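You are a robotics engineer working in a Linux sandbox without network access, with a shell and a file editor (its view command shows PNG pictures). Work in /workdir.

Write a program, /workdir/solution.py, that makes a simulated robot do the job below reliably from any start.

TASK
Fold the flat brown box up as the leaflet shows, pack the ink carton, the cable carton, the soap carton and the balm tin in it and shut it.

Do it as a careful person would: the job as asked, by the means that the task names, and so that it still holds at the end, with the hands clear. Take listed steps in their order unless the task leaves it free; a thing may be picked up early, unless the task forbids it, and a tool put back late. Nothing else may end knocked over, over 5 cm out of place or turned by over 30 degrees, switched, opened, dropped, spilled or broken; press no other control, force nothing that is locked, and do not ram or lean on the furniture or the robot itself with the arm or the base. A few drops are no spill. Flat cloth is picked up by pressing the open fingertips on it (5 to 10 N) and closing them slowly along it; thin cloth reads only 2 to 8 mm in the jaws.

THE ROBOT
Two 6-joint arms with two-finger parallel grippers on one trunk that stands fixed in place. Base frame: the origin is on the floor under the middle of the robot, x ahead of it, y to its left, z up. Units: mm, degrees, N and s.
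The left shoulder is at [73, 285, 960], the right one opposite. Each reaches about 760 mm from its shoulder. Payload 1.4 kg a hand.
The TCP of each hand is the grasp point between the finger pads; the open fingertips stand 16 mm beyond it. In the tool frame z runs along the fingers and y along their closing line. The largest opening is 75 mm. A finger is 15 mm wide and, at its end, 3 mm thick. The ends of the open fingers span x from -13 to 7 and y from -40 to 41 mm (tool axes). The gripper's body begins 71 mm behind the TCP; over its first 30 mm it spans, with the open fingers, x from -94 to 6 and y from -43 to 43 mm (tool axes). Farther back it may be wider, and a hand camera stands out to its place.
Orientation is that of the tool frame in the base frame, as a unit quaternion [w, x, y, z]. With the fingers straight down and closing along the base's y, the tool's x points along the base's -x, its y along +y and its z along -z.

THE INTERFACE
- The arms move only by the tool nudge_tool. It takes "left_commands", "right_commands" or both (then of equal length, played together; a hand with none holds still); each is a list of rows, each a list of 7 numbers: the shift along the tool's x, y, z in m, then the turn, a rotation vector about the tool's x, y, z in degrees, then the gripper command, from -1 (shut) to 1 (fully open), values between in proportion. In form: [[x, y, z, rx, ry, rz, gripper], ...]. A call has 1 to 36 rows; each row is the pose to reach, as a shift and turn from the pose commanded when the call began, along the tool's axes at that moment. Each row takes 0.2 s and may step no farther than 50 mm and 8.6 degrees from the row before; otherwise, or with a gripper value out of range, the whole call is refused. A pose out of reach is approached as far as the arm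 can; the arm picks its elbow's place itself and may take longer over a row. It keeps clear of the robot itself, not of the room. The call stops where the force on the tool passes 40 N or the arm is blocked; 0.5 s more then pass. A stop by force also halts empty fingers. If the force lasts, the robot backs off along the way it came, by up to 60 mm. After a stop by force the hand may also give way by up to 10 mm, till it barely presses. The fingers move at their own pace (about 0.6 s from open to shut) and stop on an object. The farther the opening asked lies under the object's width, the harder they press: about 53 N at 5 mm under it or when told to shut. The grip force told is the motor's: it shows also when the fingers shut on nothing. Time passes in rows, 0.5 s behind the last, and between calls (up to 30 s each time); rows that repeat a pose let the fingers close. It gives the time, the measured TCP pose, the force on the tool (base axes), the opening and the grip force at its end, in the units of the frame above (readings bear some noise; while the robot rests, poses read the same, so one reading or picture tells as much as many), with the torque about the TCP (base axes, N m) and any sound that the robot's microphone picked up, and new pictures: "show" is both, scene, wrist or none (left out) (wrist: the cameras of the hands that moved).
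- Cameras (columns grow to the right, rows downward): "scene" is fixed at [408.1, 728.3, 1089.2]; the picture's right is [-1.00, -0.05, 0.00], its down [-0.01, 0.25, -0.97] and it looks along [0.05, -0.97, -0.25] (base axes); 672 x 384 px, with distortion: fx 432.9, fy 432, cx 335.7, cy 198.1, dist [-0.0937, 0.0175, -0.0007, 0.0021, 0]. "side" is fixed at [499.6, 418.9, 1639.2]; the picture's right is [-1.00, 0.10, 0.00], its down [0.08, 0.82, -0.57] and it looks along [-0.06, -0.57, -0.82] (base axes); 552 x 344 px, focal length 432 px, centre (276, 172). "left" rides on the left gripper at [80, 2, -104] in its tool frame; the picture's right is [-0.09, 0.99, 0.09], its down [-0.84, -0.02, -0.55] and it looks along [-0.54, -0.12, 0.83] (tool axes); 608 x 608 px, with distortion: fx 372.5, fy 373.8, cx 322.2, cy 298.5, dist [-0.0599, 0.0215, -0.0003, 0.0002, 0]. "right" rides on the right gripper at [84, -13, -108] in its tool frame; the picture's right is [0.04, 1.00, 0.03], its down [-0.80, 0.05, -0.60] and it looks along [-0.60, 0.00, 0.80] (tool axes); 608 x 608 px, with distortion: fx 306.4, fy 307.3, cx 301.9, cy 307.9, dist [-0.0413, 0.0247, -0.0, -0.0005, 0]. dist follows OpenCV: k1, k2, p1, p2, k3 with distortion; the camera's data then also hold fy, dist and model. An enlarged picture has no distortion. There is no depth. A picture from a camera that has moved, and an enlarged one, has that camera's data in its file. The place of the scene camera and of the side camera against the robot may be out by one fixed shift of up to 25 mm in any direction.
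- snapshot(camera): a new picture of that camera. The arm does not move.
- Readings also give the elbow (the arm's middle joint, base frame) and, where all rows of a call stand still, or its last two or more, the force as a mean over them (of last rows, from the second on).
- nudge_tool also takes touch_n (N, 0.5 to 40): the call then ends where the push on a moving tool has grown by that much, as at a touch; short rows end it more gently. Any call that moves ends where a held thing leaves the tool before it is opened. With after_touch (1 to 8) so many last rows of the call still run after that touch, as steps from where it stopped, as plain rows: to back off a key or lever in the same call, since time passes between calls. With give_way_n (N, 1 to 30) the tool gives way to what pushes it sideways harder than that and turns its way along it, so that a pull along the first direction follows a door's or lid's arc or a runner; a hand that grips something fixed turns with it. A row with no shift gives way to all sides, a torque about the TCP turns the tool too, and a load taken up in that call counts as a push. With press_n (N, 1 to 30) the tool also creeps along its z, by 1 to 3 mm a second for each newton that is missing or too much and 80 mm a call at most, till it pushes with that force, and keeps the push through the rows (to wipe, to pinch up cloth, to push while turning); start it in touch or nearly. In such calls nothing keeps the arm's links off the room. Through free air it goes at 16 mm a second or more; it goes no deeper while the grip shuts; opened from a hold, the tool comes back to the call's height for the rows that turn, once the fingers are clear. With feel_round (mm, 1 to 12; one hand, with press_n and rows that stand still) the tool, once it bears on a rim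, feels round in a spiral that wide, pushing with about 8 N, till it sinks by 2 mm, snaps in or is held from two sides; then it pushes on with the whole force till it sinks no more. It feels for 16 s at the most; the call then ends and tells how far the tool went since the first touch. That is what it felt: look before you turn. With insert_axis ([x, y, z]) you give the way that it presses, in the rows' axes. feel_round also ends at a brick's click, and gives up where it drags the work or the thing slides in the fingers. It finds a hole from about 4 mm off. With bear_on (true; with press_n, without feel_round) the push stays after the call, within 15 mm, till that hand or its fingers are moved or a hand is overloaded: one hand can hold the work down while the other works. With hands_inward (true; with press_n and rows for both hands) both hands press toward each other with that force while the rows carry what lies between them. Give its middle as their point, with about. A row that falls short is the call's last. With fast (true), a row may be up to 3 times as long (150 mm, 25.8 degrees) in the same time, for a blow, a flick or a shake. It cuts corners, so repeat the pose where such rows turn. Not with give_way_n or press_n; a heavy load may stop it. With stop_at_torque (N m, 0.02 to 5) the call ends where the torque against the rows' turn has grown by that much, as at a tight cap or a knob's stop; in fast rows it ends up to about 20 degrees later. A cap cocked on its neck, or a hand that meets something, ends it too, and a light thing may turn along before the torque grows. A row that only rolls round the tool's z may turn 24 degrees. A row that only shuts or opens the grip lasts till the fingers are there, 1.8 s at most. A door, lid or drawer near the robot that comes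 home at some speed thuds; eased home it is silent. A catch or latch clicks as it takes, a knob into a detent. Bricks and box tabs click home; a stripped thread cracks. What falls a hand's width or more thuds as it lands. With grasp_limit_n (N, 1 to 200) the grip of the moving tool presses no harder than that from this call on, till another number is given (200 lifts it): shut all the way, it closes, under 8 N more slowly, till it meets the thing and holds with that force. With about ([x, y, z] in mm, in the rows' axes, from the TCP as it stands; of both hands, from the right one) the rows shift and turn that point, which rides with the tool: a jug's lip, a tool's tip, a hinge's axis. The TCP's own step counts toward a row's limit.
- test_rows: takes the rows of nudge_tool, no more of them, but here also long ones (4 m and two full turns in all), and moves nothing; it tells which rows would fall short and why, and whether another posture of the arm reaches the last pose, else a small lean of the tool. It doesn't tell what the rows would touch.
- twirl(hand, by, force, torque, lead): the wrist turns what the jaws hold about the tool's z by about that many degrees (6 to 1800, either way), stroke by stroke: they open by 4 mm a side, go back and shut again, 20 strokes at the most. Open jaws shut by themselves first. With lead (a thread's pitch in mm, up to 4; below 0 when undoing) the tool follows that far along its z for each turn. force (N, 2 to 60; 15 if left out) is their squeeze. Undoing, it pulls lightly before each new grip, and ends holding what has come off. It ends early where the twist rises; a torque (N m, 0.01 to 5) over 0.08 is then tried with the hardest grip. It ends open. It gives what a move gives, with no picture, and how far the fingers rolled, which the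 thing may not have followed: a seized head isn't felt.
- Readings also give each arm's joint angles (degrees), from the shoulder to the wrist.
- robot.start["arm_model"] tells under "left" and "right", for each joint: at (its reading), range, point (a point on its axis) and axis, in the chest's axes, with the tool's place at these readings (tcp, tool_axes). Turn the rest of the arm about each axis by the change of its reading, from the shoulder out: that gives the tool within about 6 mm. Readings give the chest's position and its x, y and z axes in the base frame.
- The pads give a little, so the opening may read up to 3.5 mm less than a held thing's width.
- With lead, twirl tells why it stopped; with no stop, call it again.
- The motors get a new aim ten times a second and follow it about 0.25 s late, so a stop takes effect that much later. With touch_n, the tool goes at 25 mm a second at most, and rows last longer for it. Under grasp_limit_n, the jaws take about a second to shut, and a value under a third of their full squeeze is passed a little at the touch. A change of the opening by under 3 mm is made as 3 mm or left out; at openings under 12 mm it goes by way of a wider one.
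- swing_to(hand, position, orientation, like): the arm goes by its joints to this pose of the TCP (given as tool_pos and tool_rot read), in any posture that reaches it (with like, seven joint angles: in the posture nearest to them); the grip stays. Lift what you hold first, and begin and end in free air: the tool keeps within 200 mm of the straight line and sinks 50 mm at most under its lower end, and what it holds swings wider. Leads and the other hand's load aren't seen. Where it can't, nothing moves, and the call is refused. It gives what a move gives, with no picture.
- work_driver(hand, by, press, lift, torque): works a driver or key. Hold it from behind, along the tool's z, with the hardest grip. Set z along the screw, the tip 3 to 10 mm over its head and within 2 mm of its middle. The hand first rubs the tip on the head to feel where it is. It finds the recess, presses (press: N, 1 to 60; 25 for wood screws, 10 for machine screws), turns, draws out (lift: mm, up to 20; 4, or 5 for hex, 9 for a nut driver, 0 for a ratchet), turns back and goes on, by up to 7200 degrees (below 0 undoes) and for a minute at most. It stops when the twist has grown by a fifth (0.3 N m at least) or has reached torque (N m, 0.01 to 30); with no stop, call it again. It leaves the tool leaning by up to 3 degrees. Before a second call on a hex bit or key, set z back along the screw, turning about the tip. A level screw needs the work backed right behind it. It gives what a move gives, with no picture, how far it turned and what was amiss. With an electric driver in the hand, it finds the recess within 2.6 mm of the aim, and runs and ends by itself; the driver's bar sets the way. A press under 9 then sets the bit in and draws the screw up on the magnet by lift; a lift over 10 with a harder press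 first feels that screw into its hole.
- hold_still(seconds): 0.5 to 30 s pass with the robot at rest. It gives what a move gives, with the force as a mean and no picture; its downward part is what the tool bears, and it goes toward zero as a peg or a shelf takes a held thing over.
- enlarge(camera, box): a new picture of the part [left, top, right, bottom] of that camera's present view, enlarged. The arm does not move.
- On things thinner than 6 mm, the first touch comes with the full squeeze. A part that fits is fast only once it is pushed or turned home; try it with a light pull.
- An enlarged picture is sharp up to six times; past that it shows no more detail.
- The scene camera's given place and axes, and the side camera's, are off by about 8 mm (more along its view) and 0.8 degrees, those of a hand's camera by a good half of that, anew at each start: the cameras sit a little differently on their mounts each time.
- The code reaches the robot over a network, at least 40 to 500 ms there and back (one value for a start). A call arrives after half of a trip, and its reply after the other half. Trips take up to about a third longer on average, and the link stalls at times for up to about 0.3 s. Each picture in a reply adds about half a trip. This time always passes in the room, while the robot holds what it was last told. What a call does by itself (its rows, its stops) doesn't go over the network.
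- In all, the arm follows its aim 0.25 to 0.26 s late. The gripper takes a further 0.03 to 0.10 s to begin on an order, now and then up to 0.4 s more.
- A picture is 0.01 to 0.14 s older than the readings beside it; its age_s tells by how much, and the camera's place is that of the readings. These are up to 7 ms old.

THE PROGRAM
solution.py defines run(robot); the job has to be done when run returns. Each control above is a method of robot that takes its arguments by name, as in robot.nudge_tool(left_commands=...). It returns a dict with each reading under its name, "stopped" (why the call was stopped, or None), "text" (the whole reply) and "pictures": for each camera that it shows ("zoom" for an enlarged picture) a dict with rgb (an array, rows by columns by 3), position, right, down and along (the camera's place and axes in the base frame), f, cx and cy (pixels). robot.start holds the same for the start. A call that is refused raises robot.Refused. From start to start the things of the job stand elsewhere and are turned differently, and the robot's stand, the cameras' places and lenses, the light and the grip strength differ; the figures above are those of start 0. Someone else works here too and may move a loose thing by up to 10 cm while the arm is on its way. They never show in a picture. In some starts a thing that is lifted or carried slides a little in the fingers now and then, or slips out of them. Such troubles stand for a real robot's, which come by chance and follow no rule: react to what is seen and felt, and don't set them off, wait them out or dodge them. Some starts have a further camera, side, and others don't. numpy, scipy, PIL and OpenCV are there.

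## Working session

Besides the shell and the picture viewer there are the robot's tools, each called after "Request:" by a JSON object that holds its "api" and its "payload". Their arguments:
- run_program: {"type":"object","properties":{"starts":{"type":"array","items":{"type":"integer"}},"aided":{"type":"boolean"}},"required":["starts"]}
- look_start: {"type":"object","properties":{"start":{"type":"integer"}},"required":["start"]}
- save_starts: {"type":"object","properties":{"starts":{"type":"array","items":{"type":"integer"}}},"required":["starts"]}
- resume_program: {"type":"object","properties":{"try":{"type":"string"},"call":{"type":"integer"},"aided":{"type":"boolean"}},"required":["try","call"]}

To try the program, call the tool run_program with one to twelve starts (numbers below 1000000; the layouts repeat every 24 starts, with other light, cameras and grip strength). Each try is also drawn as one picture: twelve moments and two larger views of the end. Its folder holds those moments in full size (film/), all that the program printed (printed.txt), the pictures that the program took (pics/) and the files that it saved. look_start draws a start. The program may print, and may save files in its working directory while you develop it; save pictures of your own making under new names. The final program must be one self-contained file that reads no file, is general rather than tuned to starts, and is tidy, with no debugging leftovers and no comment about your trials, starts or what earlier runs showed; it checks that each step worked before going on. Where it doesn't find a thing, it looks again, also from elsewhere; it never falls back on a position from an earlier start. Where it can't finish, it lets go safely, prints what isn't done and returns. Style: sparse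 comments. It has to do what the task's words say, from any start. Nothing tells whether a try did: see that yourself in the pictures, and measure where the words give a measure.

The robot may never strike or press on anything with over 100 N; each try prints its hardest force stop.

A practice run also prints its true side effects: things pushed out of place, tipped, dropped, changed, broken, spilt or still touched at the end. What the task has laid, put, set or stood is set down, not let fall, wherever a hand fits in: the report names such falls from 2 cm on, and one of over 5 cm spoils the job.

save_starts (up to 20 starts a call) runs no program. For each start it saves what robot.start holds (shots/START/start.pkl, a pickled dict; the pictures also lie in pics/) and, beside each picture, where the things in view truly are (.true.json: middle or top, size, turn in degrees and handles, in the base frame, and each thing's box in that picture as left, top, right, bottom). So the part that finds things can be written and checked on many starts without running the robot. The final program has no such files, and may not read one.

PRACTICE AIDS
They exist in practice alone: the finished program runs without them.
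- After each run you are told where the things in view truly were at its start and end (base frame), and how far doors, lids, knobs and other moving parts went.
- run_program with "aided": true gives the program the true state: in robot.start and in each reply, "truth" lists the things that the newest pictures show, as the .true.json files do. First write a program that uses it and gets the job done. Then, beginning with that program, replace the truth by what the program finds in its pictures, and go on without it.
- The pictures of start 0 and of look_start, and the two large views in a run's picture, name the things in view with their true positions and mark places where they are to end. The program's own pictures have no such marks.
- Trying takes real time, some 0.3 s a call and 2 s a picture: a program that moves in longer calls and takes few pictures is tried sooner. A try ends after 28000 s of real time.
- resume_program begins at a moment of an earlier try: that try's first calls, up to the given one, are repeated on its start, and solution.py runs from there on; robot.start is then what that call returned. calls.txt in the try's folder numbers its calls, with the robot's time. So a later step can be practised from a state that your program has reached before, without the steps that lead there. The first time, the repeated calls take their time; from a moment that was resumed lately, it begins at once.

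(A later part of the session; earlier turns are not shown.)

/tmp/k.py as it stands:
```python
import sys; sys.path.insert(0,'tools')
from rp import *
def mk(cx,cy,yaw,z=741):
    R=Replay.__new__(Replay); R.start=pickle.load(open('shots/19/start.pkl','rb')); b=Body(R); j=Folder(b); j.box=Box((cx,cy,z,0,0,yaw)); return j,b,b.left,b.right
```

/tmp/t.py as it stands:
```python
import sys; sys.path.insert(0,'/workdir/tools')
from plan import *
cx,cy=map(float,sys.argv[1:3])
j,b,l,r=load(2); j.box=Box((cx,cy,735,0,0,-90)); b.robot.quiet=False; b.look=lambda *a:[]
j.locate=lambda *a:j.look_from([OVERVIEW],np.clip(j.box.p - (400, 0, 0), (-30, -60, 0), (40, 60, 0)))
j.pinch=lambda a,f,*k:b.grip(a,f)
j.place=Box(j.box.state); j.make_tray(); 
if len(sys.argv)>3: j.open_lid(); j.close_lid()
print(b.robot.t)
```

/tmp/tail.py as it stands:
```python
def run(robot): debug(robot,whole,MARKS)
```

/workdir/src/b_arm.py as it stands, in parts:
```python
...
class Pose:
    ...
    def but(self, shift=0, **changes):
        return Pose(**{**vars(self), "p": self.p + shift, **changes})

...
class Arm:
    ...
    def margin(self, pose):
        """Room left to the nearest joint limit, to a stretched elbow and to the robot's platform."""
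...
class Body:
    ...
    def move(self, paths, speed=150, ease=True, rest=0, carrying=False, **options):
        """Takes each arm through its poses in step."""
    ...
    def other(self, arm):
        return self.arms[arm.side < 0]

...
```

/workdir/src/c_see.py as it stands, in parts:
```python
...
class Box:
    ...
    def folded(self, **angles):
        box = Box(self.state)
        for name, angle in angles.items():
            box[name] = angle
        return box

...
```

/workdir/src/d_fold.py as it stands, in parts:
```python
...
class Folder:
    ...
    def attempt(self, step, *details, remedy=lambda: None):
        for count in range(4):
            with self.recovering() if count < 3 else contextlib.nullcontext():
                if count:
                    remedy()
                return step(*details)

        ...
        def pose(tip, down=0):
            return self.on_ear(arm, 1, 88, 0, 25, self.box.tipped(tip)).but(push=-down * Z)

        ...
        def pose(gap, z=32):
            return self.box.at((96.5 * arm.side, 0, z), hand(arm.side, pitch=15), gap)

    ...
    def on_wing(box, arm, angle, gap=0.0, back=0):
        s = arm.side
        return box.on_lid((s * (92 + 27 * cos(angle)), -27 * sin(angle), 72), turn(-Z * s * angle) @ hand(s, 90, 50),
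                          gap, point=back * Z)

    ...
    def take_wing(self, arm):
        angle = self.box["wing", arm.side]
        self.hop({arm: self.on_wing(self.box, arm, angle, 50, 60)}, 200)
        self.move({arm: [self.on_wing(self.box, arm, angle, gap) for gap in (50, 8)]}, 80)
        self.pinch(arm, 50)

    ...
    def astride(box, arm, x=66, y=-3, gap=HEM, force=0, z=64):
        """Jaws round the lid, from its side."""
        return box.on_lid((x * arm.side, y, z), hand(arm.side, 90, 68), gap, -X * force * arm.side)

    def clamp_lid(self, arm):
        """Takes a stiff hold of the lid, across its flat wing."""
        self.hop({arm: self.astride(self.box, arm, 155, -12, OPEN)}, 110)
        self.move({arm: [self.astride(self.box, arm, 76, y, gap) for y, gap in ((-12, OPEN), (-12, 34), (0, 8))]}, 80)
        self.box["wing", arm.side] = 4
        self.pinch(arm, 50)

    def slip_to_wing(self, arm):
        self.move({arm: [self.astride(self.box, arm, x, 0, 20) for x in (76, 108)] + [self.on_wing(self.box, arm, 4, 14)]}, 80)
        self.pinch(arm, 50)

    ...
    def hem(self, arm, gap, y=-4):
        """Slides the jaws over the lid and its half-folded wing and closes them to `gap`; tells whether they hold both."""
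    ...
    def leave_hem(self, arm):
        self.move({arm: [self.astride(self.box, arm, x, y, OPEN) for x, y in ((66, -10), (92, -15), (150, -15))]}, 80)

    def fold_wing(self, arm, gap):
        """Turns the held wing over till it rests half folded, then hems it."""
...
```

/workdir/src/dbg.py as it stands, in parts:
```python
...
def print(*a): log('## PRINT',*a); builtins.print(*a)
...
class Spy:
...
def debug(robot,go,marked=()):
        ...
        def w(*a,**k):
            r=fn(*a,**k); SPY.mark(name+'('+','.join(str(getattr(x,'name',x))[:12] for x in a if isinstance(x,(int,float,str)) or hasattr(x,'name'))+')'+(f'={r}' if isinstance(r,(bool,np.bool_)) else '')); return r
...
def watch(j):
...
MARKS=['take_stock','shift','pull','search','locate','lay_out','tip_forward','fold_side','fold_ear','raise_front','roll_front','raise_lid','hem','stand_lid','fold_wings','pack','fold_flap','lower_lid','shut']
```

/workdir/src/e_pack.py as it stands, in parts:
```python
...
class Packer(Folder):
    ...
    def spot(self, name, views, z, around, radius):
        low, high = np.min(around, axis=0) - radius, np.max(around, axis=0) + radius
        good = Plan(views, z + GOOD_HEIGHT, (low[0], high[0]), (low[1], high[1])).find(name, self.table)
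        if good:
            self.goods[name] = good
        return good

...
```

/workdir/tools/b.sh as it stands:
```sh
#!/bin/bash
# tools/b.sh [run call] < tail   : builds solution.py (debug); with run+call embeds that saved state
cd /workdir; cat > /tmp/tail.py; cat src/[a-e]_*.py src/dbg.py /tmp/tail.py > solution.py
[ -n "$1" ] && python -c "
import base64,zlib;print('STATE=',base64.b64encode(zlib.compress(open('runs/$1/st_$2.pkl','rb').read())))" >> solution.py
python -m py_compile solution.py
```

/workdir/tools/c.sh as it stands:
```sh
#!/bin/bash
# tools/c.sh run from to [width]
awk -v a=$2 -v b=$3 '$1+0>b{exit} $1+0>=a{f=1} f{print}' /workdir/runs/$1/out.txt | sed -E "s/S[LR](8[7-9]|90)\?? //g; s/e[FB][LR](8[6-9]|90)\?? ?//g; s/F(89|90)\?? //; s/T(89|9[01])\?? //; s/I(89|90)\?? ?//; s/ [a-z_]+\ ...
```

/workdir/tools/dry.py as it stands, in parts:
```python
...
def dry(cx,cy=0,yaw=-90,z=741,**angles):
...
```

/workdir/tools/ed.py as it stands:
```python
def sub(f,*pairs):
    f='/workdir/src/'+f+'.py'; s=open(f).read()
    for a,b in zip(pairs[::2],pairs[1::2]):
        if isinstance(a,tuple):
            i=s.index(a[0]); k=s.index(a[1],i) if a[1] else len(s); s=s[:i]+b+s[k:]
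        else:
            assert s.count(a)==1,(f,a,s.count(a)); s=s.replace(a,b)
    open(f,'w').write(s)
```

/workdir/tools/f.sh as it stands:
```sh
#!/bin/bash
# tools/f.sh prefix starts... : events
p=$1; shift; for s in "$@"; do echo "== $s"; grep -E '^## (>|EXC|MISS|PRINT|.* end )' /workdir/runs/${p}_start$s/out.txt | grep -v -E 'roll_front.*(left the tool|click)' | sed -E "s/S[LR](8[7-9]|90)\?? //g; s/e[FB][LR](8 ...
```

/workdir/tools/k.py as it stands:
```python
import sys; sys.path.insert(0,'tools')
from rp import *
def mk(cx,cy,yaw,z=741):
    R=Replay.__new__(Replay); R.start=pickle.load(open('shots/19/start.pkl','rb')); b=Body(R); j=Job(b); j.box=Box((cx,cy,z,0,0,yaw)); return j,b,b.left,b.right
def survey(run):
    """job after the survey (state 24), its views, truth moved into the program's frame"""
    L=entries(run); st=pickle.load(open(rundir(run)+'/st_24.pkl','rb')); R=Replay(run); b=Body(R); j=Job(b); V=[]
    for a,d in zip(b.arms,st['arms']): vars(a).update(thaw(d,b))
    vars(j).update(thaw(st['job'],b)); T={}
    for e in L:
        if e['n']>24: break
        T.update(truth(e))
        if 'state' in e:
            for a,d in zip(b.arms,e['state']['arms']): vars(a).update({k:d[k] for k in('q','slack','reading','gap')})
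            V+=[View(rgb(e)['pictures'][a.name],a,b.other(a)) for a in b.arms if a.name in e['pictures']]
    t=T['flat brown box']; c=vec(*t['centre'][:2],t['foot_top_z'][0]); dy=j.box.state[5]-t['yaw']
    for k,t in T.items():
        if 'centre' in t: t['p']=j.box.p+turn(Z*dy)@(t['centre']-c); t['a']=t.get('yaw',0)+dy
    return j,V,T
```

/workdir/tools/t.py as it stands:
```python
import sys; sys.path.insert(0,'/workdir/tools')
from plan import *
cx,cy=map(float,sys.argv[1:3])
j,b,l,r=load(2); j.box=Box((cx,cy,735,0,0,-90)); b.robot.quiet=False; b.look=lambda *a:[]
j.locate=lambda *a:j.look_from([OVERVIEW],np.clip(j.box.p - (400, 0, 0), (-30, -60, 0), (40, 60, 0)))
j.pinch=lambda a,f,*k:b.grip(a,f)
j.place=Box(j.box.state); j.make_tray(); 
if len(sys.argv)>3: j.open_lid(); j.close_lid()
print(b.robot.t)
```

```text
truly, at the end (base frame, mm): flat brown box middle [370.0, 26.0, 742.0], turned -89.0 degrees; ink carton middle [376.0, 64.0, 753.0], turned -92.0 degrees; flat brown box inside top [371.0, 26.0, 744.0], turned -89.0 degrees; cable carton middle [379.0, -13.0, 752.0], turned -89.0 degrees; soap carton middle [374.0, 65.0, 771.0], turned -91.0 degrees; balm tin middle [379.0, -15.0, 769.0], turned -153.0 degrees; flat brown box left side middle [367.0, 123.0, 768.0], turned to 89.4 degrees (shut 90.0, open 0.0); flat brown box left lid wing middle [372.0, 115.0, 773.0], turned to 100.3 degrees (shut 90.0, open 0.0); flat brown box left front ear middle [305.0, 92.0, 768.0], turned to 89.6 degrees (shut 90.0, open 0.0); flat brown box right side middle [372.0, -71.0, 768.0], turned to 89.4 degrees (shut 90.0, open 0.0); flat brown box right lid wing middle [376.0, -66.0, 773.0], turned to 89.7 degrees (shut 90.0, open 0.0); flat brown box left back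 ear middle [432.0, 96.0, 768.0], turned to 89.4 degrees (shut 90.0, open 0.0); flat brown box right front ear middle [308.0, -43.0, 768.0], turned to 89.6 degrees (shut 90.0, open 0.0); flat brown box wall top middle [306.0, 24.0, 793.0], turned to 88.3 degrees (shut 90.0, open 0.0); flat brown box front wall middle [303.0, 24.0, 768.0], turned to 89.4 degrees (shut 90.0, open 0.0); flat brown box lid flap middle [314.0, 25.0, 770.0], turned to 86.6 degrees (shut 90.0, open 0.0)
truly, parts that move: flat brown box right front ear turns from 90 (shut) to 0 (open) degrees: -0 at the start, -68.9 to 145.6 on the way, 89.6 at the end; flat brown box left front ear turns from 90 (shut) to 0 (open) degrees: -0 at the start, -70.9 to 148.6 on the way, 89.6 at the end; flat brown box left side turns from 90 (shut) to 0 (open) degrees: 0 at the start, 0 to 158.7 on the way, 89.4 at the end; flat brown box left back ear turns from 90 (shut) to 0 (open) degrees: 0 at the start, -70.9 to 141.9 on the way, 89.4 at the end; flat brown box right side turns from 90 (shut) to 0 (open) degrees: 0 at the start, 0 to 158 on the way, 89.4 at the end; flat brown box right back ear turns from 90 (shut) to 0 (open) degrees: 0 at the start, -68.8 to 150.9 on the way, 89.4 at the end; flat brown box left lid wing turns from 90 (shut) to 0 (open) degrees: 0 at the start, 0 to 168 on the way, 100.3 at the end; flat brown box front wall turns from 90 (shut) to 0 (open) degrees: -0 at the start, -0 to 90.6 on the way, 89.4 at the end

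start 85: the program ran to its end; ended at 943 s after 394 calls; force stops 0; side effects: none; picture: runs/069_start85/film.png
truly, at the start (base frame, mm): flat brown box middle [456.0, -62.0, 745.0], turned -116.0 degrees; ink carton middle [322.0, 160.0, 752.0], turned 77.0 degrees; flat brown box inside top [458.0, -62.0, 746.0], turned -116.0 degrees; cable carton middle [583.0, 139.0, 752.0], turned -25.0 degrees; soap carton middle [496.0, -277.0, 753.0], turned -93.0 degrees; balm tin middle [405.0, -294.0, 752.0], turned -54.0 degrees; flat brown box right front ear middle [319.0, -130.0, 745.0], turned to -0.0 degrees (shut 90.0, open 0.0); flat brown box inner wall middle [323.0, 4.0, 745.0], turned to -0.0 degrees (shut 90.0, open 0.0); flat brown box left front ear middle [426.0, 88.0, 745.0], turned to -0.0 degrees (shut 90.0, open 0.0); flat brown box wall top middle [348.0, -9.0, 745.0], turned to -0.0 degrees (shut 90.0, open 0.0); flat brown box right side middle [402.0, -171.0, 745.0], turned to 0.0 degrees (shut 90.0, open 0.0); flat brown box front wall middle [374.0, -21.0, 745.0], turned to -0.0 degrees (shut 90.0, open 0.0); flat brown box left side middle [510.0, 48.0, 745.0], turned to 0.0 degrees (shut 90.0, open 0.0); flat brown box right back ear middle [484.0, -211.0, 745.0], turned to 0.0 degrees (shut 90.0, open 0.0); flat brown box back wall middle [538.0, -102.0, 745.0], turned to -0.0 degrees (shut 90.0, open 0.0); hub cover middle [551.0, 266.0, 756.0], turned 132.0 degrees
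truly, at the end (base frame, mm): flat brown box middle [379.0, -5.0, 745.0], turned -87.0 degrees; ink carton middle [388.0, -41.0, 755.0], turned 92.0 degrees; flat brown box inside top [381.0, -5.0, 746.0], turned -87.0 degrees; soap carton middle [389.0, -46.0, 774.0], turned -88.0 degrees; balm tin middle [390.0, 29.0, 772.0], turned -53.0 degrees; flat brown box right side middle [384.0, -102.0, 770.0], turned to 89.3 degrees (shut 90.0, open 0.0); flat brown box right lid wing middle [386.0, -97.0, 775.0], turned to 89.8 degrees (shut 90.0, open 0.0); flat brown box right front ear middle [319.0, -76.0, 770.0], turned to 89.6 degrees (shut 90.0, open 0.0); flat brown box left side middle [374.0, 91.0, 770.0], turned to 89.3 degrees (shut 90.0, open 0.0); flat brown box left lid wing middle [377.0, 83.0, 776.0], turned to 100.0 degrees (shut 90.0, open 0.0); flat brown box left front ear middle [312.0, 58.0, 770.0], turned to 89.6 degrees (shut 90.0, open 0.0); hub cover middle [551.0, 266.0, 756.0], turned 132.0 degrees; flat brown box right back ear middle [446.0, -71.0, 770.0], turned to 89.6 degrees (shut 90.0, open 0.0); flat brown box left back ear middle [438.0, 67.0, 770.0], turned to 89.6 degrees (shut 90.0, open 0.0); flat brown box wall top middle [315.0, -9.0, 795.0], turned to 87.8 degrees (shut 90.0, open 0.0); flat brown box front wall middle [312.0, -9.0, 770.0], turned to 89.4 degrees (shut 90.0, open 0.0)
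truly, parts that move: flat brown box right front ear turns from 90 (shut) to 0 (open) degrees: -0 at the start, -69.6 to 148.7 on the way, 89.6 at the end; flat brown box inner wall turns from 90 (shut) to 0 (open) degrees: -0 at the start, -0 to 108.8 on the way, 91.4 at the end; flat brown box left front ear turns from 90 (shut) to 0 (open) degrees: -0 at the start, -62 to 147.9 on the way, 89.6 at the end; flat brown box wall top turns from 90 (shut) to 0 (open) degrees: -0 at the start, -0 to 97.9 on the way, 87.8 at the end; flat brown box right side turns from 90 (shut) to 0 (open) degrees: 0 at the start, 0 to 158.3 on the way, 89.3 at the end; flat brown box front wall turns from 90 (shut) to 0 (open) degrees: -0 at the start, -0 to 90.5 on the way, 89.4 at the end; flat brown box left side turns from 90 (shut) to 0 (open) degrees: 0 at the start, 0 to 156 on the way, 89.3 at the end; flat brown box right back ear turns from 90 (shut) to 0 (open) degrees: 0 at the start, -69.5 to 151.4 on the way, 89.6 at the end
```

```bash
cd /workdir; N=4 C=150 tools/f.sh 069 65 61 55 57 63 64 66 67 85; N=16 C=170 tools/f.sh 069 60
```

```text
== 65
> 364 close_lid/lower_lid (left hand): left the tool
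383 1067s end | 362,17,750,-90,0 F89 T88 I91? B88? L93? fl87 wL98 wR91
== 61
381 966s end | 378,-4,745,-87,0 F89? T88 I92? B88? L93? fl87? wL99 wR91
== 55
363 879s end | 374,-7,737,-86,0 F89 T88 I92? B89? L92? fl88? wL99 wR91
== 57
411 959s end | 368,-9,739,-89,0 F89? T90 I90? B88? L93? fl87? wL99 wR91
== 63
> 322 fold_wing/hem (left hand): left the tool
360 878s end | 376,26,738,-89,0 F89 T88 I91? B88? L94? fl86? wL97 wR91
== 64
373 890s end | 377,-5,732,-88,0 F89 T88 I91? B89? L92? fl88? wL98 wR92
== 66
362 886s end | 366,-7,747,-89,0 F89? T89 I90? B87? L90? fl90 wL99 wR91
== 67
> 345 fold_wing/hem (left hand): left the tool
384 919s end | 370,26,742,-89,0 F89 T88 I91? B88? L93? fl87 wL100 wR90
== 85
394 943s end | 379,-5,745,-87,0 F89? T88 I91? B90? L91? fl89? wL100 wR90
== 60
MISS 369 Missed('the jaws did not get the card')
MISS 378 Missed('the right hand cannot reach [489. -84. 951.]')
MISS 388 Missed('the right hand cannot reach [491. -83. 951.]')
PRINT Stopped: the right hand cannot reach [491. -84. 951.]. 
MISS 398 None
403 987s end | 382,-10,749,-91,0 F89 T86 I94? B41? L13? wL68 wR104
```

```bash
cd /workdir && tools/c.sh 069_start60 335 390 165 | grep -v -E 'rise|travel'
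```

```text
335 shift R -38,7,25 d 0,0,0 f 0,-1,3 g62 | 350,-6,749,-90,0 B41
336 shift R -37,-8,112 d 1,-1,-1 f 0,0,1 g75 | 350,-6,749,-90,0 B41
## 337 810s shift(balm tin) | 350,-6,749,-90,0 B41 L9?
## good balm tin 345,38,772 err 6,2,0,0 tilt 0  inbox -38,3,29
## 340 815s locate() | 350,-6,749,-90,0 B41? L9?
## box 338,0,751,-90 err [ 1.3  1.9  0.  -0.9] sup 0.67 
## 340 815s pack() | 350,-6,749,-90,0 B41? L9?
341 hop L -57,-64,28 d -2,-1,-2 f -1,0,1 g45 | 350,-6,749,-90,0 B41
342 grip L -56,-63,28 d -1,0,-2 f -5,-1,7 g9 | 352,-6,749,-91,0 I91 B41
343 hold L -56,-66,30 d -1,-3,0 f 2,1,-4 g9 | 379,-8,750,-91,1 I91 B41
344 hop R 167,159,115 d 2,-2,-4 f 1,0,2 g73 | 379,-8,750,-91,1 I91 B41
345 stand_lid R 120,85,120 d 1,2,0 f 0,-1,0 g8 | 379,-8,750,-91,1 I91 L13 wR2
346 grip R 120,84,120 d 1,0,0 f 0,0,0 g2 | 381,-8,751,-91,0 I91 L18 wR4
## 346 836s stand_lid(right) | 381,-8,751,-91,0 I91 B41? L18 wR4
347 let_go L -56,-65,29 d -1,-2,-1 f 1,1,-1 g41 | 381,-8,750,-91,0 L17 wR4
348 hop L -205,-65,74 d 0,-2,-1 f 1,0,0 g41 | 381,-8,750,-91,0 B72 L17 wR4
349 hop L -155,72,112 d 0,-1,0 f 1,1,0 g73 | 381,-8,750,-91,0 B72 L17 wR4
350 clamp_lid L -77,84,112 d -1,-1,0 f 0,0,0 g10 | 381,-10,749,-90,0 B74 L15 wR5
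351 grip L -77,83,112 d -1,-2,0 f 1,1,0 g2 | 382,-9,750,-91,0 B73 L16 wR5
352 turn_wing R 80,64,120 d 2,1,0 f -1,-2,3 g2 | 381,-3,749,-91,0 B70 L21 wR121
353 turn_wing R 104,61,120 d 2,0,0 f 0,-2,2 g2 | 379,-6,749,-91,0 B69 L21 wR68
354 leave_wing R 119,22,154 d 1,1,-1 f 1,-3,3 g25 | 379,-6,749,-91,0 B69 L20 wR68
355 hem R 136,80,111 d 1,-1,-1 f 0,0,1 g43 | 379,-6,749,-91,0 B69 L20 wR68
356 hem L -77,85,111 d -1,-1,-1 f 4,1,-2 g2 R 67,82,112 d 1,1,0 f -1,1,-1 g17 | 383,-6,750,-90,0 B69 L20 wR154
357 hem R 67,84,113 d 1,2,1 f -2,0,-1 g6 | 381,-4,750,-91,0 B69 L20 wR172
## 357 870s hem(right,0,-4)=True | 381,-4,750,-91,0 B69 L20 wR172
358 slip_to_wing L -118,84,122 d 1,0,2 f 1,0,-1 g14 | 382,-3,749,-92,0 B70 L19 wR172
359 grip L -119,84,122 d 0,1,2 f 0,0,0 g2 | 382,-2,749,-92,0 B71 L18 wL6 wR172
360 turn_wing L -75,64,121 d 3,2,1 f -1,2,-3 g2 | 383,-2,749,-92,0 B69 L21 wL123 wR172
361 turn_wing L -101,62,123 d 1,2,3 f 2,4,-5 g2 | 382,0,750,-92,0 B67 L23 wL71 wR172
362 leave_wing L -119,21,156 d -1,0,1 f 2,5,-5 g25 | 383,1,749,-93,0 B70 L19 wL69 wR172
363 hem L -134,81,111 d 1,0,-1 f -3,-1,2 g44 | 383,1,749,-93,0 B70 L19 wL69 wR172
364 hem L -65,77,116 d 1,-4,4 f 0,1,-1 g41 R 67,84,113 d 1,2,1 f -1,0,-1 g5 | 387,3,750,-95,0 B71 L18 wL108 wR172
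365 hem L -65,80,116 d 1,-2,4 f 0,1,-1 g41 | 389,3,749,-96,0 B71 L18 wL108 wR172
366 leave_hem L -150,70,111 d 0,-1,-1 f 2,1,-1 g75 | 389,3,749,-96,0 B71 L18 wL69 wR172
## 366 900s hem(left,13,-4)=False | 389,3,749,-96,0 B71 L18 wL69 wR172
367 hop L -156,73,111 d -1,0,-1 f 4,1,-3 g75 | 389,3,749,-96,0 B71 L18 wL69 wR172
368 clamp_lid L -80,84,109 d -4,-1,-3 f 2,1,0 g39 | 385,2,749,-97,0 B68 L19 wL71 wR172
369 grip L -80,84,110 d -4,-1,-2 f 3,1,0 g39 | 385,2,749,-97,0 B68 L19 wL71 wR172
## MISS 369 Missed('the jaws did not get the card')
370 retreat L -80,85,111 d 0,0,1 f 1,1,0 g39 R 69,84,112 d 1,0,0 f -4,0,-2 g5 | 386,2,749,-97,0 B69 L17 wL68 wR172
371 retreat L -80,83,110 d 0,-1,0 f 2,1,-1 g60 R 69,83,112 d 1,-1,0 f -4,1,-2 g24 | 385,3,749,-97,0 B68 L14 wL68 wR143
372 retreat L -121,84,126 d 0,0,-1 f 2,0,-1 g60 R 109,83,127 d 0,0,-2 f 1,0,1 g24 | 387,-8,749,-103,0 B66 L13 wL68 wR110
## 375 917s locate(back,lid) | 384,-10,749,-106,0 B66? L13? wL68? wR104
## box 371,-3,751,-105 err [0.2 2.5 0.  0.1] sup 0.74 T81/89
376 hop L -56,-63,29 d -1,0,-1 f 1,0,-1 g44 | 384,-10,749,-106,0 B42
377 grip L -57,-62,29 d -2,1,-1 f 0,0,0 g9 | 384,-10,749,-106,0 I92 B42
378 hold L -57,-64,30 d -2,-1,0 f 2,1,-2 g9 | 380,-10,750,-91,0 I92 B42
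## MISS 378 Missed('the right hand cannot reach [489. -84. 951.]')
379 retreat L -57,-65,30 d -1,0,0 f 4,1,-6 g9 R 186,-71,151 d 0,0,1 f 0,1,0 g0 | 381,-9,749,-91,0 T88 I92 B42
380 retreat L -57,-65,31 d -1,0,0 f 3,0,-4 g30 R 186,-71,151 d 0,0,1 f 0,1,0 g0 | 381,-9,749,-91,0 T87 I92 B42
381 retreat L -86,-64,65 d 0,0,0 f 3,1,-4 g30 R 219,-76,182 d 0,-1,2 f -6,1,-5 g0 | 381,-9,749,-91,0 T87 I92 B42 wL68
## 385 942s locate(back,lid) | 381,-9,749,-91,0 T87 I92 B42? L13? wL68 wR104
## box 369,-4,751,-90 err [ 0.9  0.8  0.  -0.1] sup 0.77 wL63/68
386 hop L -56,-64,30 d -1,0,0 f -1,0,2 g44 | 381,-9,749,-91,0 T87 I92 B42
387 grip L -56,-64,29 d -1,-1,-1 f -3,-1,4 g9 | 381,-9,749,-91,0 T88 I93 B41
388 hold L -56,-64,29 d -1,-1,-1 f -3,-1,4 g9 | 381,-10,749,-91,0 T88 I93 B41
## MISS 388 Missed('the right hand cannot reach [491. -83. 951.]')
389 retreat L -56,-64,27 d 0,0,-1 f -2,0,3 g9 R 190,-69,147 d 0,1,-1 f 0,-1,0 g0 | 381,-10,749,-91,0 T87 I94 B41
390 retreat L -56,-64,27 d 0,0,-1 f -2,0,3 g30 R 190,-69,147 d 0,1,-1 f 0,-1,0 g0 | 381,-10,749,-91,0 T86 I93 B41
```

```bash
cd /workdir && tools/c.sh 069_start66 338 362 165; echo; tools/c.sh 068_start61 402 423 165 | grep -v -E 'rise|travel'
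```

```text
338 twist L -66,83,113 d 0,0,1 f -1,0,0 g12 R 47,76,178 d 2,2,1 f 0,-3,2 g2 | 369,-6,747,-90,0 B67 L22 fl57 wL163 wR91
339 fold_flap R 61,38,203 d 1,0,1 f 0,1,-1 g30 | 369,-6,747,-91,0 B66 L22 fl56 wL163 wR91
## 339 834s fold_flap(right) | 369,-6,747,-91,0 B66 L22 fl56 wL163 wR91
340 lower_lid R 116,9,209 d 0,0,1 f 0,0,0 g51 | 369,-6,747,-91,0 B66 L22 fl56 wL163 wR91
341 lower_lid L -66,56,113 d 0,0,1 f 3,1,-2 g12 | 369,-6,747,-91,0 B78 L26 fl56 wL163 wR91
342 lower_lid L -66,31,104 d 0,-2,0 f 2,2,-1 g12 | 370,-6,747,-91,0 B87 L33 fl56 wL163 wR91
343 lower_lid L -66,18,92 d 0,-1,1 f 0,0,-1 g12 | 370,-7,747,-91,0 B90 L46 fl56 wL164
344 lower_lid R -4,-19,170 d 0,1,2 f -1,0,-3 g51 | 370,-7,747,-91,0 B90 L46 fl56 wL164
345 lower_lid R -2,-25,121 d 2,-1,-1 f -1,0,-3 g51 | 370,-7,747,-91,0 B90 L48 fl64 wL164 wR91
346 lower_lid L -139,-10,93 d 1,0,1 f -3,-2,2 g62 | 370,-7,747,-91,0 L48 fl64 wL99 wR91
## 346 849s lower_lid(left) | 370,-7,747,-91,0 B90? L48 fl64 wL99 wR91
347 shut L -137,101,90 d 0,0,1 f 0,0,0 g0 R -1,-34,102 d 4,0,-2 f 0,1,-1 g51 | 370,-7,747,-91,0 L59 fl66 wL99 wR91
348 shut L 3,76,40 d 0,0,0 f -1,0,1 g0 | 370,-7,747,-91,0 B90 L60 fl66 wR91
349 shut L 2,69,40 d -2,-6,0 f 0,-4,1 g0 R 1,-28,91 d 5,2,-2 f 0,4,-1 g38 | 371,-7,747,-90,0 B90 L66 fl107 wR91
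350 shut L 2,68,39 d -2,-7,-1 f -1,-4,2 g0 R 0,-27,92 d 5,3,-1 f 0,4,-1 g38 | 371,-7,747,-90,0 B90 L65 fl112 wR91
351 shut L 2,68,39 d -2,-8,-1 f -1,-5,2 g0 R 1,-24,93 d 5,6,0 f 0,4,0 g38 | 371,-7,747,-90,0 B90 L64 fl118 wR91
352 shut R 2,-27,83 d 6,8,0 f 1,3,1 g38 | 369,-7,747,-90,0 B90 L67 fl122 wR91
353 shut R 1,-26,76 d 6,11,4 f 3,-2,6 g37 | 366,-7,747,-89,0 B90 L68 fl130 wR91
354 shut L 4,76,43 d 1,1,4 f 1,0,-1 g0 R -2,-37,75 d 2,7,-2 f 0,-1,-2 g50 | 366,-7,747,-89,0 B88 L78 fl96 wR91
355 shut R -2,-41,57 d 3,5,-1 f -1,-1,-4 g50 | 366,-7,747,-89,0 B90 L90 fl90
356 shut L 5,95,39 d 1,-1,0 f -1,0,2 g0 R -2,-41,57 d 3,5,-1 f -1,-1,-3 g50 | 366,-7,747,-89,0 B90 L90 fl90
357 shut R -2,-44,78 d 2,2,0 f -2,0,-5 g50 | 366,-7,747,-89,0 B87 L90 fl90
## 357 874s shut(right) | 366,-7,747,-89,0 B87 L90 fl90 wL99? wR91?
358 rise L 4,96,155 d 1,1,0 f 0,0,0 g0 R -3,-44,155 d 1,2,0 f 0,0,-1 g50 | 366,-7,747,-89,0 B87 L90 fl90
359 travel L -189,-69,154 d 1,1,-1 f -3,-1,2 g0 R 190,-70,154 d 0,0,-1 f 1,-1,1 g0 | 366,-7,747,-89,0 fl90 wL99 wR91
## 361 882s locate(back,lid) | 366,-7,747,-89,0 B87? L90? fl90 wL99 wR91
## box 364,-6,745,-89 err [1.4 0.6 0.  0.2] sup 0.86 eBL76/89 eBR75/89 fl80/90 wL92/99 wR97/91
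362 travel L -347,-90,187 d 1,0,2 f 0,-1,-8 g40 R 333,-98,186 d 0,-1,1 f 0,0,-2 g40 | 366,-7,747,-89,0 fl90 wL99 wR91
## 362 886s end | 366,-7,747,-89,0 B87? L90? fl90 wL99 wR91

402 lower_lid R -5,-21,168 d 0,0,0 f 1,0,2 g51 | 377,-10,745,-89,0 T88 I91 B90 L45 fl56 wL158 wR92
403 lower_lid R -3,-26,122 d 2,-1,0 f -2,0,-5 g51 | 377,-10,745,-90,0 T88 I91 B90 L47 fl63 wL157 wR92
404 lower_lid L -140,-8,91 d 0,1,-1 f 0,0,0 g65 | 377,-11,745,-90,0 T88 I91 L48 fl63 wL96 wR92
## 404 1011s lower_lid(left) | 377,-11,745,-90,0 T88 I91 B90? L48 fl63 wL96 wR92
405 shut L -137,101,89 d 0,0,0 f -1,0,2 g0 R 0,-36,101 d 5,-2,-3 f 0,1,-1 g51 | 377,-11,745,-90,0 T88 I91 L60 fl63 wL96 wR92
406 shut L 3,77,38 d -1,2,-2 f -1,0,1 g0 | 377,-11,745,-90,0 T88 I91 B90 L60 fl63 wL96 wR92
407 shut L 1,69,38 d -3,-7,-2 f 0,-4,1 g0 R 3,-32,89 d 8,-1,-4 f -1,5,-3 g38 | 378,-11,745,-90,0 T88 I91 B90 L66 fl99 wR92
408 shut L 1,68,37 d -3,-7,-2 f 0,-4,1 g0 R 4,-30,90 d 8,1,-3 f -2,6,-4 g38 | 378,-11,745,-90,0 T88 I91 B90 L66 fl103 wR92
409 shut L 1,68,37 d -3,-8,-2 f -1,-5,2 g0 R 3,-28,91 d 8,2,-2 f -1,6,-3 g38 | 378,-11,745,-90,0 T88 I91 B90 L65 fl108 wR92
410 shut L 0,66,38 d -4,-9,-1 f 0,-5,1 g0 R 4,-26,92 d 8,5,-1 f -2,6,-4 g38 | 377,-11,745,-89,0 T88 I91 B90 L65 fl119 wL96 wR92
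411 shut R 6,-29,80 d 10,5,-3 f 0,4,1 g38 | 373,-11,745,-87,0 T88 I91 B89 L70 fl124 wR92
412 shut R 5,-30,73 d 9,8,1 f -2,5,-4 g38 | 371,-11,745,-87,0 T88 I91 B90 L70 fl130 wR92
413 shut L 3,74,38 d 0,-1,-2 f -1,0,2 g0 R -1,-41,74 d 3,2,-3 f 0,-1,1 g51 | 371,-11,745,-87,0 T88 I91 B89 L78 fl96 wR92
414 shut R 0,-45,56 d 4,1,-3 f 1,-1,1 g51 | 371,-11,745,-87,0 T88 I91 B90 L90 fl90
415 shut L 4,94,38 d 0,-1,-2 f -1,0,2 g0 R 0,-46,55 d 4,1,-3 f 1,-1,2 g51 | 371,-11,745,-87,0 T88 I91 B90 L91 fl89
416 shut R -4,-45,78 d 0,1,-1 f -1,0,-2 g51 | 371,-11,745,-87,0 T88 I91 B87 L91 fl89
## 416 1039s shut(right) | 371,-11,745,-87,0 T88 I91 B87 L91 fl89 wL96? wR92?
418 anchor L 4,95,157 d 0,-1,0 f 0,0,1 g0 | 371,-11,745,-87,0 T88 I91 B87 L91 fl89
419 anchor R -3,-47,158 d 1,-1,1 f -1,0,-1 g51 | 371,-11,745,-87,0 T88 I91 B87 L91 fl89
## 422 1049s locate(back,lid) | 371,-11,745,-87,0 T88 I91? B87? L91? fl89 wL95 wR92
## box 361,-12,743,-87 err [-0.1 -1.1  0.   0.5] sup 0.86 eBL74/89 eBR75/89 T99/88 fl66/89 wL128/95 wR128/92
## 423 1054s end | 371,-11,745,-87,0 T88 I91? B87? L91? fl89? wL95 wR92
```

```bash
cd /workdir && grep -n -A8 "def on_lid" src/c_see.py; python - <<'E'
import sys; sys.path.insert(0,'/workdir/tools')
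from plan import *
for B,L in ((41,13),(50,20),(45,37),(68,22)):
  for cy in (-10,20):
    j,b,l,r=dry(370,cy,-90,745,B=B,L=L)
    for a in ((r,l) if B>60 else (r,)):
      o=[]
      for ang in (45,60,70,80,90,100,105):
        p=j.on_wing(j.box,a,ang,50,60); up=p.but(Z*max(0,j.box.p[2]+200-p.p[2]))
        o.append('%d:%.0f/%.0f/%.0f'%(ang,a.margin(up),a.margin(p),a.margin(j.on_wing(j.box,a,ang))))
      print(B,L,cy,a.name[0],*o, 'z%.0f'%(p.p[2]-j.box.p[2]))
E
for d in runs/06[6-9]_start*; do echo -n "${d#runs/}: "; grep -E '^[0-9]+ (close_lid/shut|shut)' $d/out.txt | tail -4 | head -3 | sed -E 's/.* R [-0-9]+,[-0-9]+,([-0-9]+) d [-0-9]+,[-0-9]+,([-0-9]+) .*\|.* (L[0-9]+).*/z\1(\2)\3/' | cut -c1-16| tr '\n' ' '; grep ' end |' $d/out.txt | grep -oE ' B[0-9]+\?? L[0-9]+'; done | awk '{printf "%s%s", $0, (NR%2?" | ":"\n")}' | sed 's/_start/s/g; s/?//g'
```

```text
80:    def on_lid(self, p, R, gap=0.0, push=(0, 0, 0), point=(0, 0, 0)):
81-        """As `at`, but from the lid's crease, in axes that are the box's while the lid is upright."""
82-        tip = turn(X * (self["back"] + self["lid"] - 90))
83-        return self.at(self.spot("lid", 0, 116.8) + tip @ p, tip @ R, gap, tip @ push, point)
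84-
85-    def towards(self, other, t):
86-        """Part of the way to another place, turning about the blank's centre of weight."""
87-        box = Box(self.state)
88-        box.state[5] += t * wrap(other.state[5] - self.state[5])
41 13 -10 r 45:12/20/23 60:19/24/25 70:19/24/25 80:18/22/24 90:13/18/21 100:-1/11/17 105:-99/3/13 z165
41 13 20 r 45:13/19/22 60:17/22/24 70:17/22/23 80:14/19/21 90:8/14/18 100:-99/3/12 105:-99/-99/7 z165
50 20 -10 r 45:36/39/39 60:39/42/41 70:39/42/41 80:38/40/40 90:35/38/38 100:31/34/35 105:28/31/33 z168
50 20 20 r 45:35/39/38 60:38/41/40 70:37/40/39 80:35/38/38 90:32/35/35 100:27/30/32 105:24/27/29 z168
45 37 -10 r 45:46/50/48 60:49/49/50 70:49/49/50 80:47/51/49 90:45/48/47 100:41/44/44 105:38/42/42 z156
45 37 20 r 45:45/49/47 60:47/51/49 70:47/51/48 80:45/49/47 90:42/46/45 100:38/41/41 105:35/38/39 z156
68 22 -10 r 45:45/39/42 60:41/34/39 70:42/35/39 80:45/38/42 90:50/44/46 100:47/48/50 105:45/45/48 z159
68 22 -10 l 45:46/39/44 60:43/36/41 70:44/37/42 80:47/41/45 90:50/47/49 100:45/47/48 105:43/44/46 z159
68 22 20 r 45:47/40/45 60:44/37/42 70:45/38/43 80:49/42/46 90:49/49/51 100:44/46/47 105:41/43/45 z159
68 22 20 l 45:45/38/42 60:41/34/38 70:41/34/38 80:43/36/40 90:49/42/44 100:48/49/50 105:45/45/49 z159
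066s25: z75(-1)L81 z57(-1)L92 z57(-1)L92  B88 L92 | 066s28: z76(-1)L81 z57(-1)L93 z57(-1)L93  B88 L94
066s31: z74(-2)L82 z56(-2)L93 z56(-3)L93  B89 L93 | 066s32:  B40 L9
066s33: z75(-1)L80 z57(-2)L92 z56(-2)L92  B88 L92 | 066s34: z75(-2)L81 z56(-2)L92 z56(-2)L93  B88 L93
066s35: z75(-1)L80 z55(-3)L93 z55(-4)L93  B88 L93 | 066s36: z75(-1)L82 z56(-2)L92 z56(-2)L93  B88 L93
066s39: z75(-2)L82 z57(-2)L94 z56(-2)L94  B88 L94 | 066s40: z74(-2)L82 z54(-4)L92 z54(-4)L92  B89 L93
066s42: z74(-3)L82 z55(-3)L94 z55(-3)L94  B88 L94 | 066s43: z75(-2)L81 z56(-3)L93 z55(-3)L94  B88 L94
067s30: z74(-2)L82 z57(-2)L92 z56(-2)L93  B88 L93 | 067s32: z74(-3)L82 z55(-3)L93 z55(-3)L94  B88 L94
067s37: z75(-2)L80 z56(-2)L91 z56(-2)L91  B89 L91 | 067s38: z75(-1)L81 z56(-2)L92 z56(-2)L93  B88 L93
067s41: z76(-1)L80 z56(-2)L91 z56(-3)L91  B88 L92 | 067s48: z75(-1)L81 z57(-1)L92 z57(-1)L92  B89 L92
067s50: z76(-1)L81 z56(-3)L93 z55(-3)L94  B88 L94 | 067s51: z75(-1)L81 z57(-2)L93 z56(-2)L93  B88 L93
067s53: z75(-1)L81 z56(-2)L93 z56(-2)L93  B88 L93 | 067s58:  B38 L9
068s49: z75(-2)L81 z56(-2)L92 z56(-2)L92  B88 L92 | 068s52: z74(-2)L82 z56(-2)L92 z56(-2)L93  B89 L93
068s54: z75(-1)L81 z56(-3)L93 z56(-3)L94  B88 L94 | 068s56: z74(-2)L82 z56(-3)L93 z55(-3)L93  B88 L93
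068s58: z75(-1)L81 z57(-1)L92 z57(-2)L92  B88 L92 | 068s59: z75(-2)L80 z55(-3)L92 z55(-3)L93  B88 L93
068s61: z74(-3)L78 z56(-3)L90 z55(-3)L91  B87 L91 | 068s62: z74(-3)L82 z56(-3)L93 z55(-3)L93  B88 L93
068s65: 068s72: z74(-2)L82 z55(-3)L93 z55(-3)L94  B88 L94 | 069s55: z74(-3)L82 z56(-2)L92 z56(-2)L92  B89 L92
069s57: z75(-1)L80 z56(-2)L92 z56(-3)L93  B88 L93 | 069s60:  B41 L13
069s61: z73(-3)L82 z55(-3)L93 z54(-4)L93  B88 L93 | 069s63: z75(-1)L82 z56(-2)L94 z56(-2)L94  B88 L94
069s64: z75(-1)L81 z56(-2)L92 z56(-3)L92  B89 L92 | 069s65: z76(-1)L81 z57(-2)L93 z56(-2)L93  B88 L93
069s66: z75(-2)L78 z57(-1)L90 z57(-1)L90  B87 L90 | 069s67: z75(-1)L81 z56(-2)L93 z56(-2)L93  B88 L93
069s85: z74(-3)L81 z56(-3)L91 z56(-3)L91  B90 L91 | 
```

```bash
cd /workdir && cat tools/hemerr.py; grep -n "wing" src/c_see.py | head
```

```text
import sys; sys.path.insert(0,'tools')
from k import *
inv={v:n for n,v in SHORT.items()}
def truebox(T,e0):
    t=T['flat brown box']; B=Box((*(vec(*t['centre'][:2],t['foot_top_z'][0])+e0[:3]),0,0,t['yaw']+e0[3]))
    for n,v in MINE.items():
        if inv[v] in T: B[n]=T[inv[v]]['now']
    return B
if __name__=='__main__':
  for run in sorted(glob.glob('runs/'+sys.argv[1]+'_start*')):
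    L=readlog(run); T={}; out=[]
    sts=sorted(int(f.split('_')[-1][:-4]) for f in glob.glob(run+'/st_*.pkl')); st=pickle.load(open(f'{run}/st_{sts[-1]}.pkl','rb'))
    R=Replay.__new__(Replay); R.start=L[0]; b=Body(R); j=Job(b)
    for a,d in zip(b.arms,st['arms']): vars(a).update(thaw(d,b))
    e0=st['job'].get('e0'); prev=''
    for e in L:
        T.update(truth(e))
        if e['tag'].endswith('/hem') and prev!=e['tag']:
            for a in b.arms: a.read(e)
            a=max(b.arms,key=lambda a:a.gap); B=truebox(T,e0); s=a.side
            Rl,pl=B.frames()['lid']; P=a.now; f=[Rl.T@(P.p+k*P.R[:,1]*P.gap/2-pl) for k in(-1,1)]; f.sort(key=lambda v:v[2])
            out.append(f"{a.name[0]} w{B['wing',s]:.0f} front {f[1][2]-1.5:.0f} tip {42.5*sin(B['wing',s]):.0f} rear {f[0][2]-1.5:.0f} x{f[1][0]:.0f} y{f[1][1]:.0f} B{B['back']:.0f}+{B['lid']:.0f}")
        if prev.endswith('/hem') and e['tag']!=prev: out[-1]+=f" ->{w:.0f}"
        if e['tag'].endswith('/hem'): w=T[('left','right')[s>0]+' lid wing']['now']
        prev=e['tag']
    if out: print(run[5:],' | '.join(out))
26:        panels["wing", s] = ("lid", (92 * s, 0), s * X, outline(
```

```bash
cd /workdir && python tools/hemerr.py '06[5-9]' > /tmp/h.txt; python - <<'E'
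import re,numpy as np
D={'l':[],'r':[]}
for l in open('/tmp/h.txt'):
    for m in re.finditer(r'([lr]) w(\d+) front (\d+) tip (\d+) rear (-?\d+) x(-?\d+) y(\d+) B(\d+)\+(\d+) ->(-?\d+)',l):
        D[m[1]].append([abs(int(x)) for x in m.groups()[1:]])
for k,v in D.items():
    v=np.array(v); print(k,len(v),'w front tip rear x y B L end'); print(v.min(0),v.mean(0).round(1),v.max(0),v.std(0).round(1),sep='\n')
    print(np.bincount(v[:,1])[15:], 'front hist from 15')
E
grep start60 /tmp/h.txt; grep -E 'l w[0-9]+ front (3[0-9]|29)' /tmp/h.txt | cut -d'|' -f2 | head
```

```text
l 47 w front tip rear x y B L end
[ 68  21  39  13 126 178  59  16 108]
[ 69.   25.9  40.   17.9 129.7 180.6  64.5  24.7 162.9]
[ 70  31  40  23 135 183  73  30 168]
[0.4 2.1 0.1 2.2 1.9 1.3 3.7 3.6 8.3]
[ 0  0  0  0  0  0  1  2  3  7  5 11 10  4  1  2  1] front hist from 15
r 47 w front tip rear x y B L end
[ 68  18  39  16 135 178  60  16 172]
[ 68.   23.1  39.1  20.7 137.9 180.7  64.7  24.8 172. ]
[ 69  28  40  26 142 183  73  30 172]
[0.2 2.4 0.3 2.3 1.6 1.5 3.8 4.  0. ]
[ 0  0  0  2  1  5  6  5  5  5 12  4  1  1] front hist from 15
069_start60 r w68 front 21 tip 39 rear -23 x135 y179 B69+20 ->172 | l w69 front 30 tip 40 rear -14 x-131 y178 B70+19 ->108
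 l w69 front 31 tip 40 rear -13 x-134 y178 B71+18 ->158
 l w69 front 29 tip 40 rear -15 x-130 y181 B63+26 ->163
 l w69 front 30 tip 40 rear -14 x-131 y178 B70+19 ->108
 l w69 front 30 tip 40 rear -14 x-131 y178 B70+20 ->162
```

```bash
cd /workdir && python - <<'E'
import sys; sys.path.insert(0,'tools')
from ed import sub
sub('d_fold', ('    def hem(self', '    def leave_hem'), '''    def hem(self, arm, gap, y=-6):
        """Slides the jaws over the lid and its half-folded wing and closes them to `gap`; tells whether they hold both."""
        box, holder = self.box, self.other(arm)
        self.move({arm: [self.on_wing(box, arm, 25, 38, 75), self.astride(box, arm, 135, y, 38)]})
        path = [self.astride(box, arm, *step) for step in ((106, y, 38), (80, y, 38, 5), (66, -6, 28, 4), (66, -4, 18))]
        self.move({arm: path, holder: [holder.goal.but(push=-pose.push) for pose in path]}, 50)
        self.move({arm: self.astride(box, arm, gap=gap)}, ease=False, rest=15)
        if arm.squeeze > 0.7 and 3.8 < arm.gap < 16:
            box["wing", arm.side] = 100 - gap / 2
            return True
        # Wide jaws have jammed on the wing's edge, with the lid pushed back; narrow ones have flattened the wing.
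        box["wing", arm.side] = 68 if arm.gap > 16 else 45
        self.move({arm: self.astride(box, arm, y=2 - arm.gap / 2, gap=arm.gap)}, 60)
        self.leave_hem(arm)
        return False

''',
'for y in (-4, 0, -7):', 'for y in (-6, -8, -3):',
'''                return
            self.clamp_lid(arm)
            self.slip_to_wing(arm)
''', '''                return
            self.take_wing(arm)
''',
'''        angle = self.box["wing", arm.side]
        self.hop''', '''        angle = self.box["wing", arm.side] = min(90, self.box["wing", arm.side])
        self.hop''',
('        wing, upright = ("wing", arm.side)', '            last = self.on_wing(upright'), '''        wing, upright = ("wing", arm.side), self.box.folded(back=68, lid=22)
        if self.box[wing] > 25:
            self.take_wing(arm)
            upright[wing] = self.box[wing]
            self.move({arm: self.on_wing(upright, arm, upright[wing])}, 60)
        else:
            _, y, z = self.box.spot("lid", 0, 224)
            upright[wing] = 4
''')
sub('e_pack', '''            self.clamp_lid(left)
            self.fold_wing(right, 0)
            self.slip_to_wing(left)
''', '''            flat = self.box["wing", -1] < 45
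            (self.clamp_lid if flat else self.take_wing)(left)
            self.fold_wing(right, 0)
            if flat:
                self.slip_to_wing(left)
''')
E
python tools/t.py 400 0 1 | grep -E 'hem|take_wing|turn_wing' | cut -c1-150
tools/b.sh 069_start60 340 <<'E'
def go(j,b,l,r):
    watch(j); j.attempt(j.close_lid)
def run(robot): debug(robot,go,MARKS)
E
```

```text
138 fold_wing/turn_wing r:39J3  Lf:L=0 Lf:fl=0 Lf:wL=0 Rf:wR=0 Rf:fl=7
139 fold_wing/turn_wing r:39plat  Lf:L=0 Lf:fl=0 Lf:wL=0 Rf:wR=0
141 fold_wing/hem r:20J5  Lf:L=0 Lf:fl=0 Lf:wL=0
142 fold_wing/hem r:20J5 l:22J5  Lf:L=0 Lf:fl=0 Lf:wL=0 Rf:wR=0 Rf:L=3 Rf:fl=3
143 fold_wing/hem r:23J5  Lf:L=0 Lf:fl=0 Lf:wL=0 Rf:L=0 Rf:fl=0 Rf:wR=0
146 fold_wing/turn_wing l:39J3  Lf:wL=0 Rf:L=0 Rf:fl=0 Rf:wR=0 Lf:fl=7
147 fold_wing/turn_wing l:39plat  Lf:wL=0 Rf:L=0 Rf:fl=0 Rf:wR=0
149 fold_wing/hem l:20J5  Rf:L=0 Rf:fl=0 Rf:wR=0
150 fold_wing/hem l:20J5 r:23J5  Rf:L=0 Rf:fl=0 Rf:wR=0 Lf:wL=0 Lf:L=3 Lf:fl=3
151 fold_wing/hem l:23J5  Lf:L=2 Lf:fl=2 Lf:wL=0 Rf:L=0 Rf:fl=0 Rf:wR=0
152 fold_wings/leave_hem r:20J5  Lf:L=2 Lf:fl=2 Lf:wL=0 Rf:L=5 Rf:fl=5 Rf:wR=0
153 take_wing/hop r:20J5  Lf:L=2 Lf:fl=2 Lf:wL=0
154 fold_wings/take_wing r:44plat  Lf:L=2 Lf:fl=2 Lf:wL=0 Rf:wR=2
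156 fold_wings/turn_wing r:48plat  Lf:L=2 Lf:fl=2 Lf:wL=0 Rf:wR=0
```

```bash
cd /workdir && python - <<'E'
import sys; sys.path.insert(0,'tools')
from ed import sub
sub('d_fold','for force in (3, 7, 12):','for force in (5.5, 9, 13):')
E
tools/b.sh 069_start60 340 <<'E'
def go(j,b,l,r):
    watch(j); j.attempt(j.close_lid)
def run(robot): debug(robot,go,MARKS)
E
```

```text
(no output)
```

Request:
{"api": "resume_program", "payload": {"try": "069_start60", "call": 340, "aided": true}}

```text
start 60: the program ran to its end; ended at 990 s after 63 calls; force stops 0; side effects: none; picture: runs/070_start60/film.png
truly, at the start (base frame, mm): flat brown box middle [376.0, -98.0, 749.0], turned -75.0 degrees; ink carton middle [371.0, 131.0, 757.0], turned -107.0 degrees; flat brown box inside top [378.0, -97.0, 751.0], turned -75.0 degrees; cable carton middle [563.0, 121.0, 757.0], turned -118.0 degrees; soap carton middle [462.0, -346.0, 756.0], turned 163.0 degrees; balm tin middle [247.0, -316.0, 756.0], turned -102.0 degrees; flat brown box right front ear middle [319.0, -239.0, 749.0], turned to -0.0 degrees (shut 90.0, open 0.0); flat brown box right side middle [408.0, -215.0, 749.0], turned to 0.0 degrees (shut 90.0, open 0.0); flat brown box front wall middle [288.0, -122.0, 749.0], turned to -0.0 degrees (shut 90.0, open 0.0); flat brown box wall top middle [260.0, -129.0, 749.0], turned to -0.0 degrees (shut 90.0, open 0.0); flat brown box inner wall middle [234.0, -137.0, 749.0], turned to -0.0 degrees (shut 90.0, open 0.0); flat brown box right back ear middle [496.0, -191.0, 749.0], turned to 0.0 degrees (shut 90.0, open 0.0); flat brown box back wall middle [465.0, -74.0, 749.0], turned to -0.0 degrees (shut 90.0, open 0.0); flat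 brown box left front ear middle [255.0, -5.0, 749.0], turned to -0.0 degrees (shut 90.0, open 0.0); flat brown box left side middle [344.0, 20.0, 749.0], turned to 0.0 degrees (shut 90.0, open 0.0); wheel tyre middle [561.0, 561.0, 760.0], turned -78.0 degrees
truly, at the end (base frame, mm): flat brown box middle [381.0, -3.0, 749.0], turned -89.0 degrees; ink carton middle [391.0, -36.0, 760.0], turned -88.0 degrees; flat brown box inside top [383.0, -3.0, 751.0], turned -89.0 degrees; cable carton middle [392.0, 38.0, 760.0], turned -89.0 degrees; soap carton middle [394.0, -39.0, 779.0], turned 92.0 degrees; balm tin middle [389.0, 35.0, 778.0], turned -6.0 degrees; flat brown box left side middle [380.0, 94.0, 774.0], turned to 89.7 degrees (shut 90.0, open 0.0); flat brown box right side middle [382.0, -100.0, 774.0], turned to 89.7 degrees (shut 90.0, open 0.0); flat brown box left lid wing middle [385.0, 86.0, 778.0], turned to 98.1 degrees (shut 90.0, open 0.0); flat brown box right lid wing middle [387.0, -95.0, 777.0], turned to 91.0 degrees (shut 90.0, open 0.0); flat brown box right front ear middle [318.0, -71.0, 774.0], turned to 89.6 degrees (shut 90.0, open 0.0); flat brown box left front ear middle [317.0, 64.0, 774.0], turned to 89.6 degrees (shut 90.0, open 0.0); flat brown box wall top middle [318.0, -4.0, 799.0], turned to 88.6 degrees (shut 90.0, open 0.0); flat brown box left back ear middle [444.0, 66.0, 774.0], turned to 89.6 degrees (shut 90.0, open 0.0); flat brown box right back ear middle [445.0, -71.0, 774.0], turned to 89.5 degrees (shut 90.0, open 0.0); flat brown box front wall middle [314.0, -4.0, 774.0], turned to 89.4 degrees (shut 90.0, open 0.0)
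truly, parts that move: flat brown box right front ear turns from 90 (shut) to 0 (open) degrees: -0 at the start, -52.6 to 147.8 on the way, 89.6 at the end; flat brown box right side turns from 90 (shut) to 0 (open) degrees: 0 at the start, 0 to 153.3 on the way, 89.7 at the end; flat brown box front wall turns from 90 (shut) to 0 (open) degrees: -0 at the start, -0 to 90.5 on the way, 89.4 at the end; flat brown box wall top turns from 90 (shut) to 0 (open) degrees: -0 at the start, -0 to 98.4 on the way, 88.6 at the end; flat brown box inner wall turns from 90 (shut) to 0 (open) degrees: -0 at the start, -0 to 109.1 on the way, 90.5 at the end; flat brown box right back ear turns from 90 (shut) to 0 (open) degrees: 0 at the start, -52.6 to 150.7 on the way, 89.5 at the end; flat brown box back wall turns from 90 (shut) to 0 (open) degrees: -0 at the start, -0.9 to 90.5 on the way, 87.7 at the end; flat brown box left front ear turns from 90 (shut) to 0 (open) degrees: -0 at the start, -49.5 to 149.2 on the way, 89.6 at the end
```

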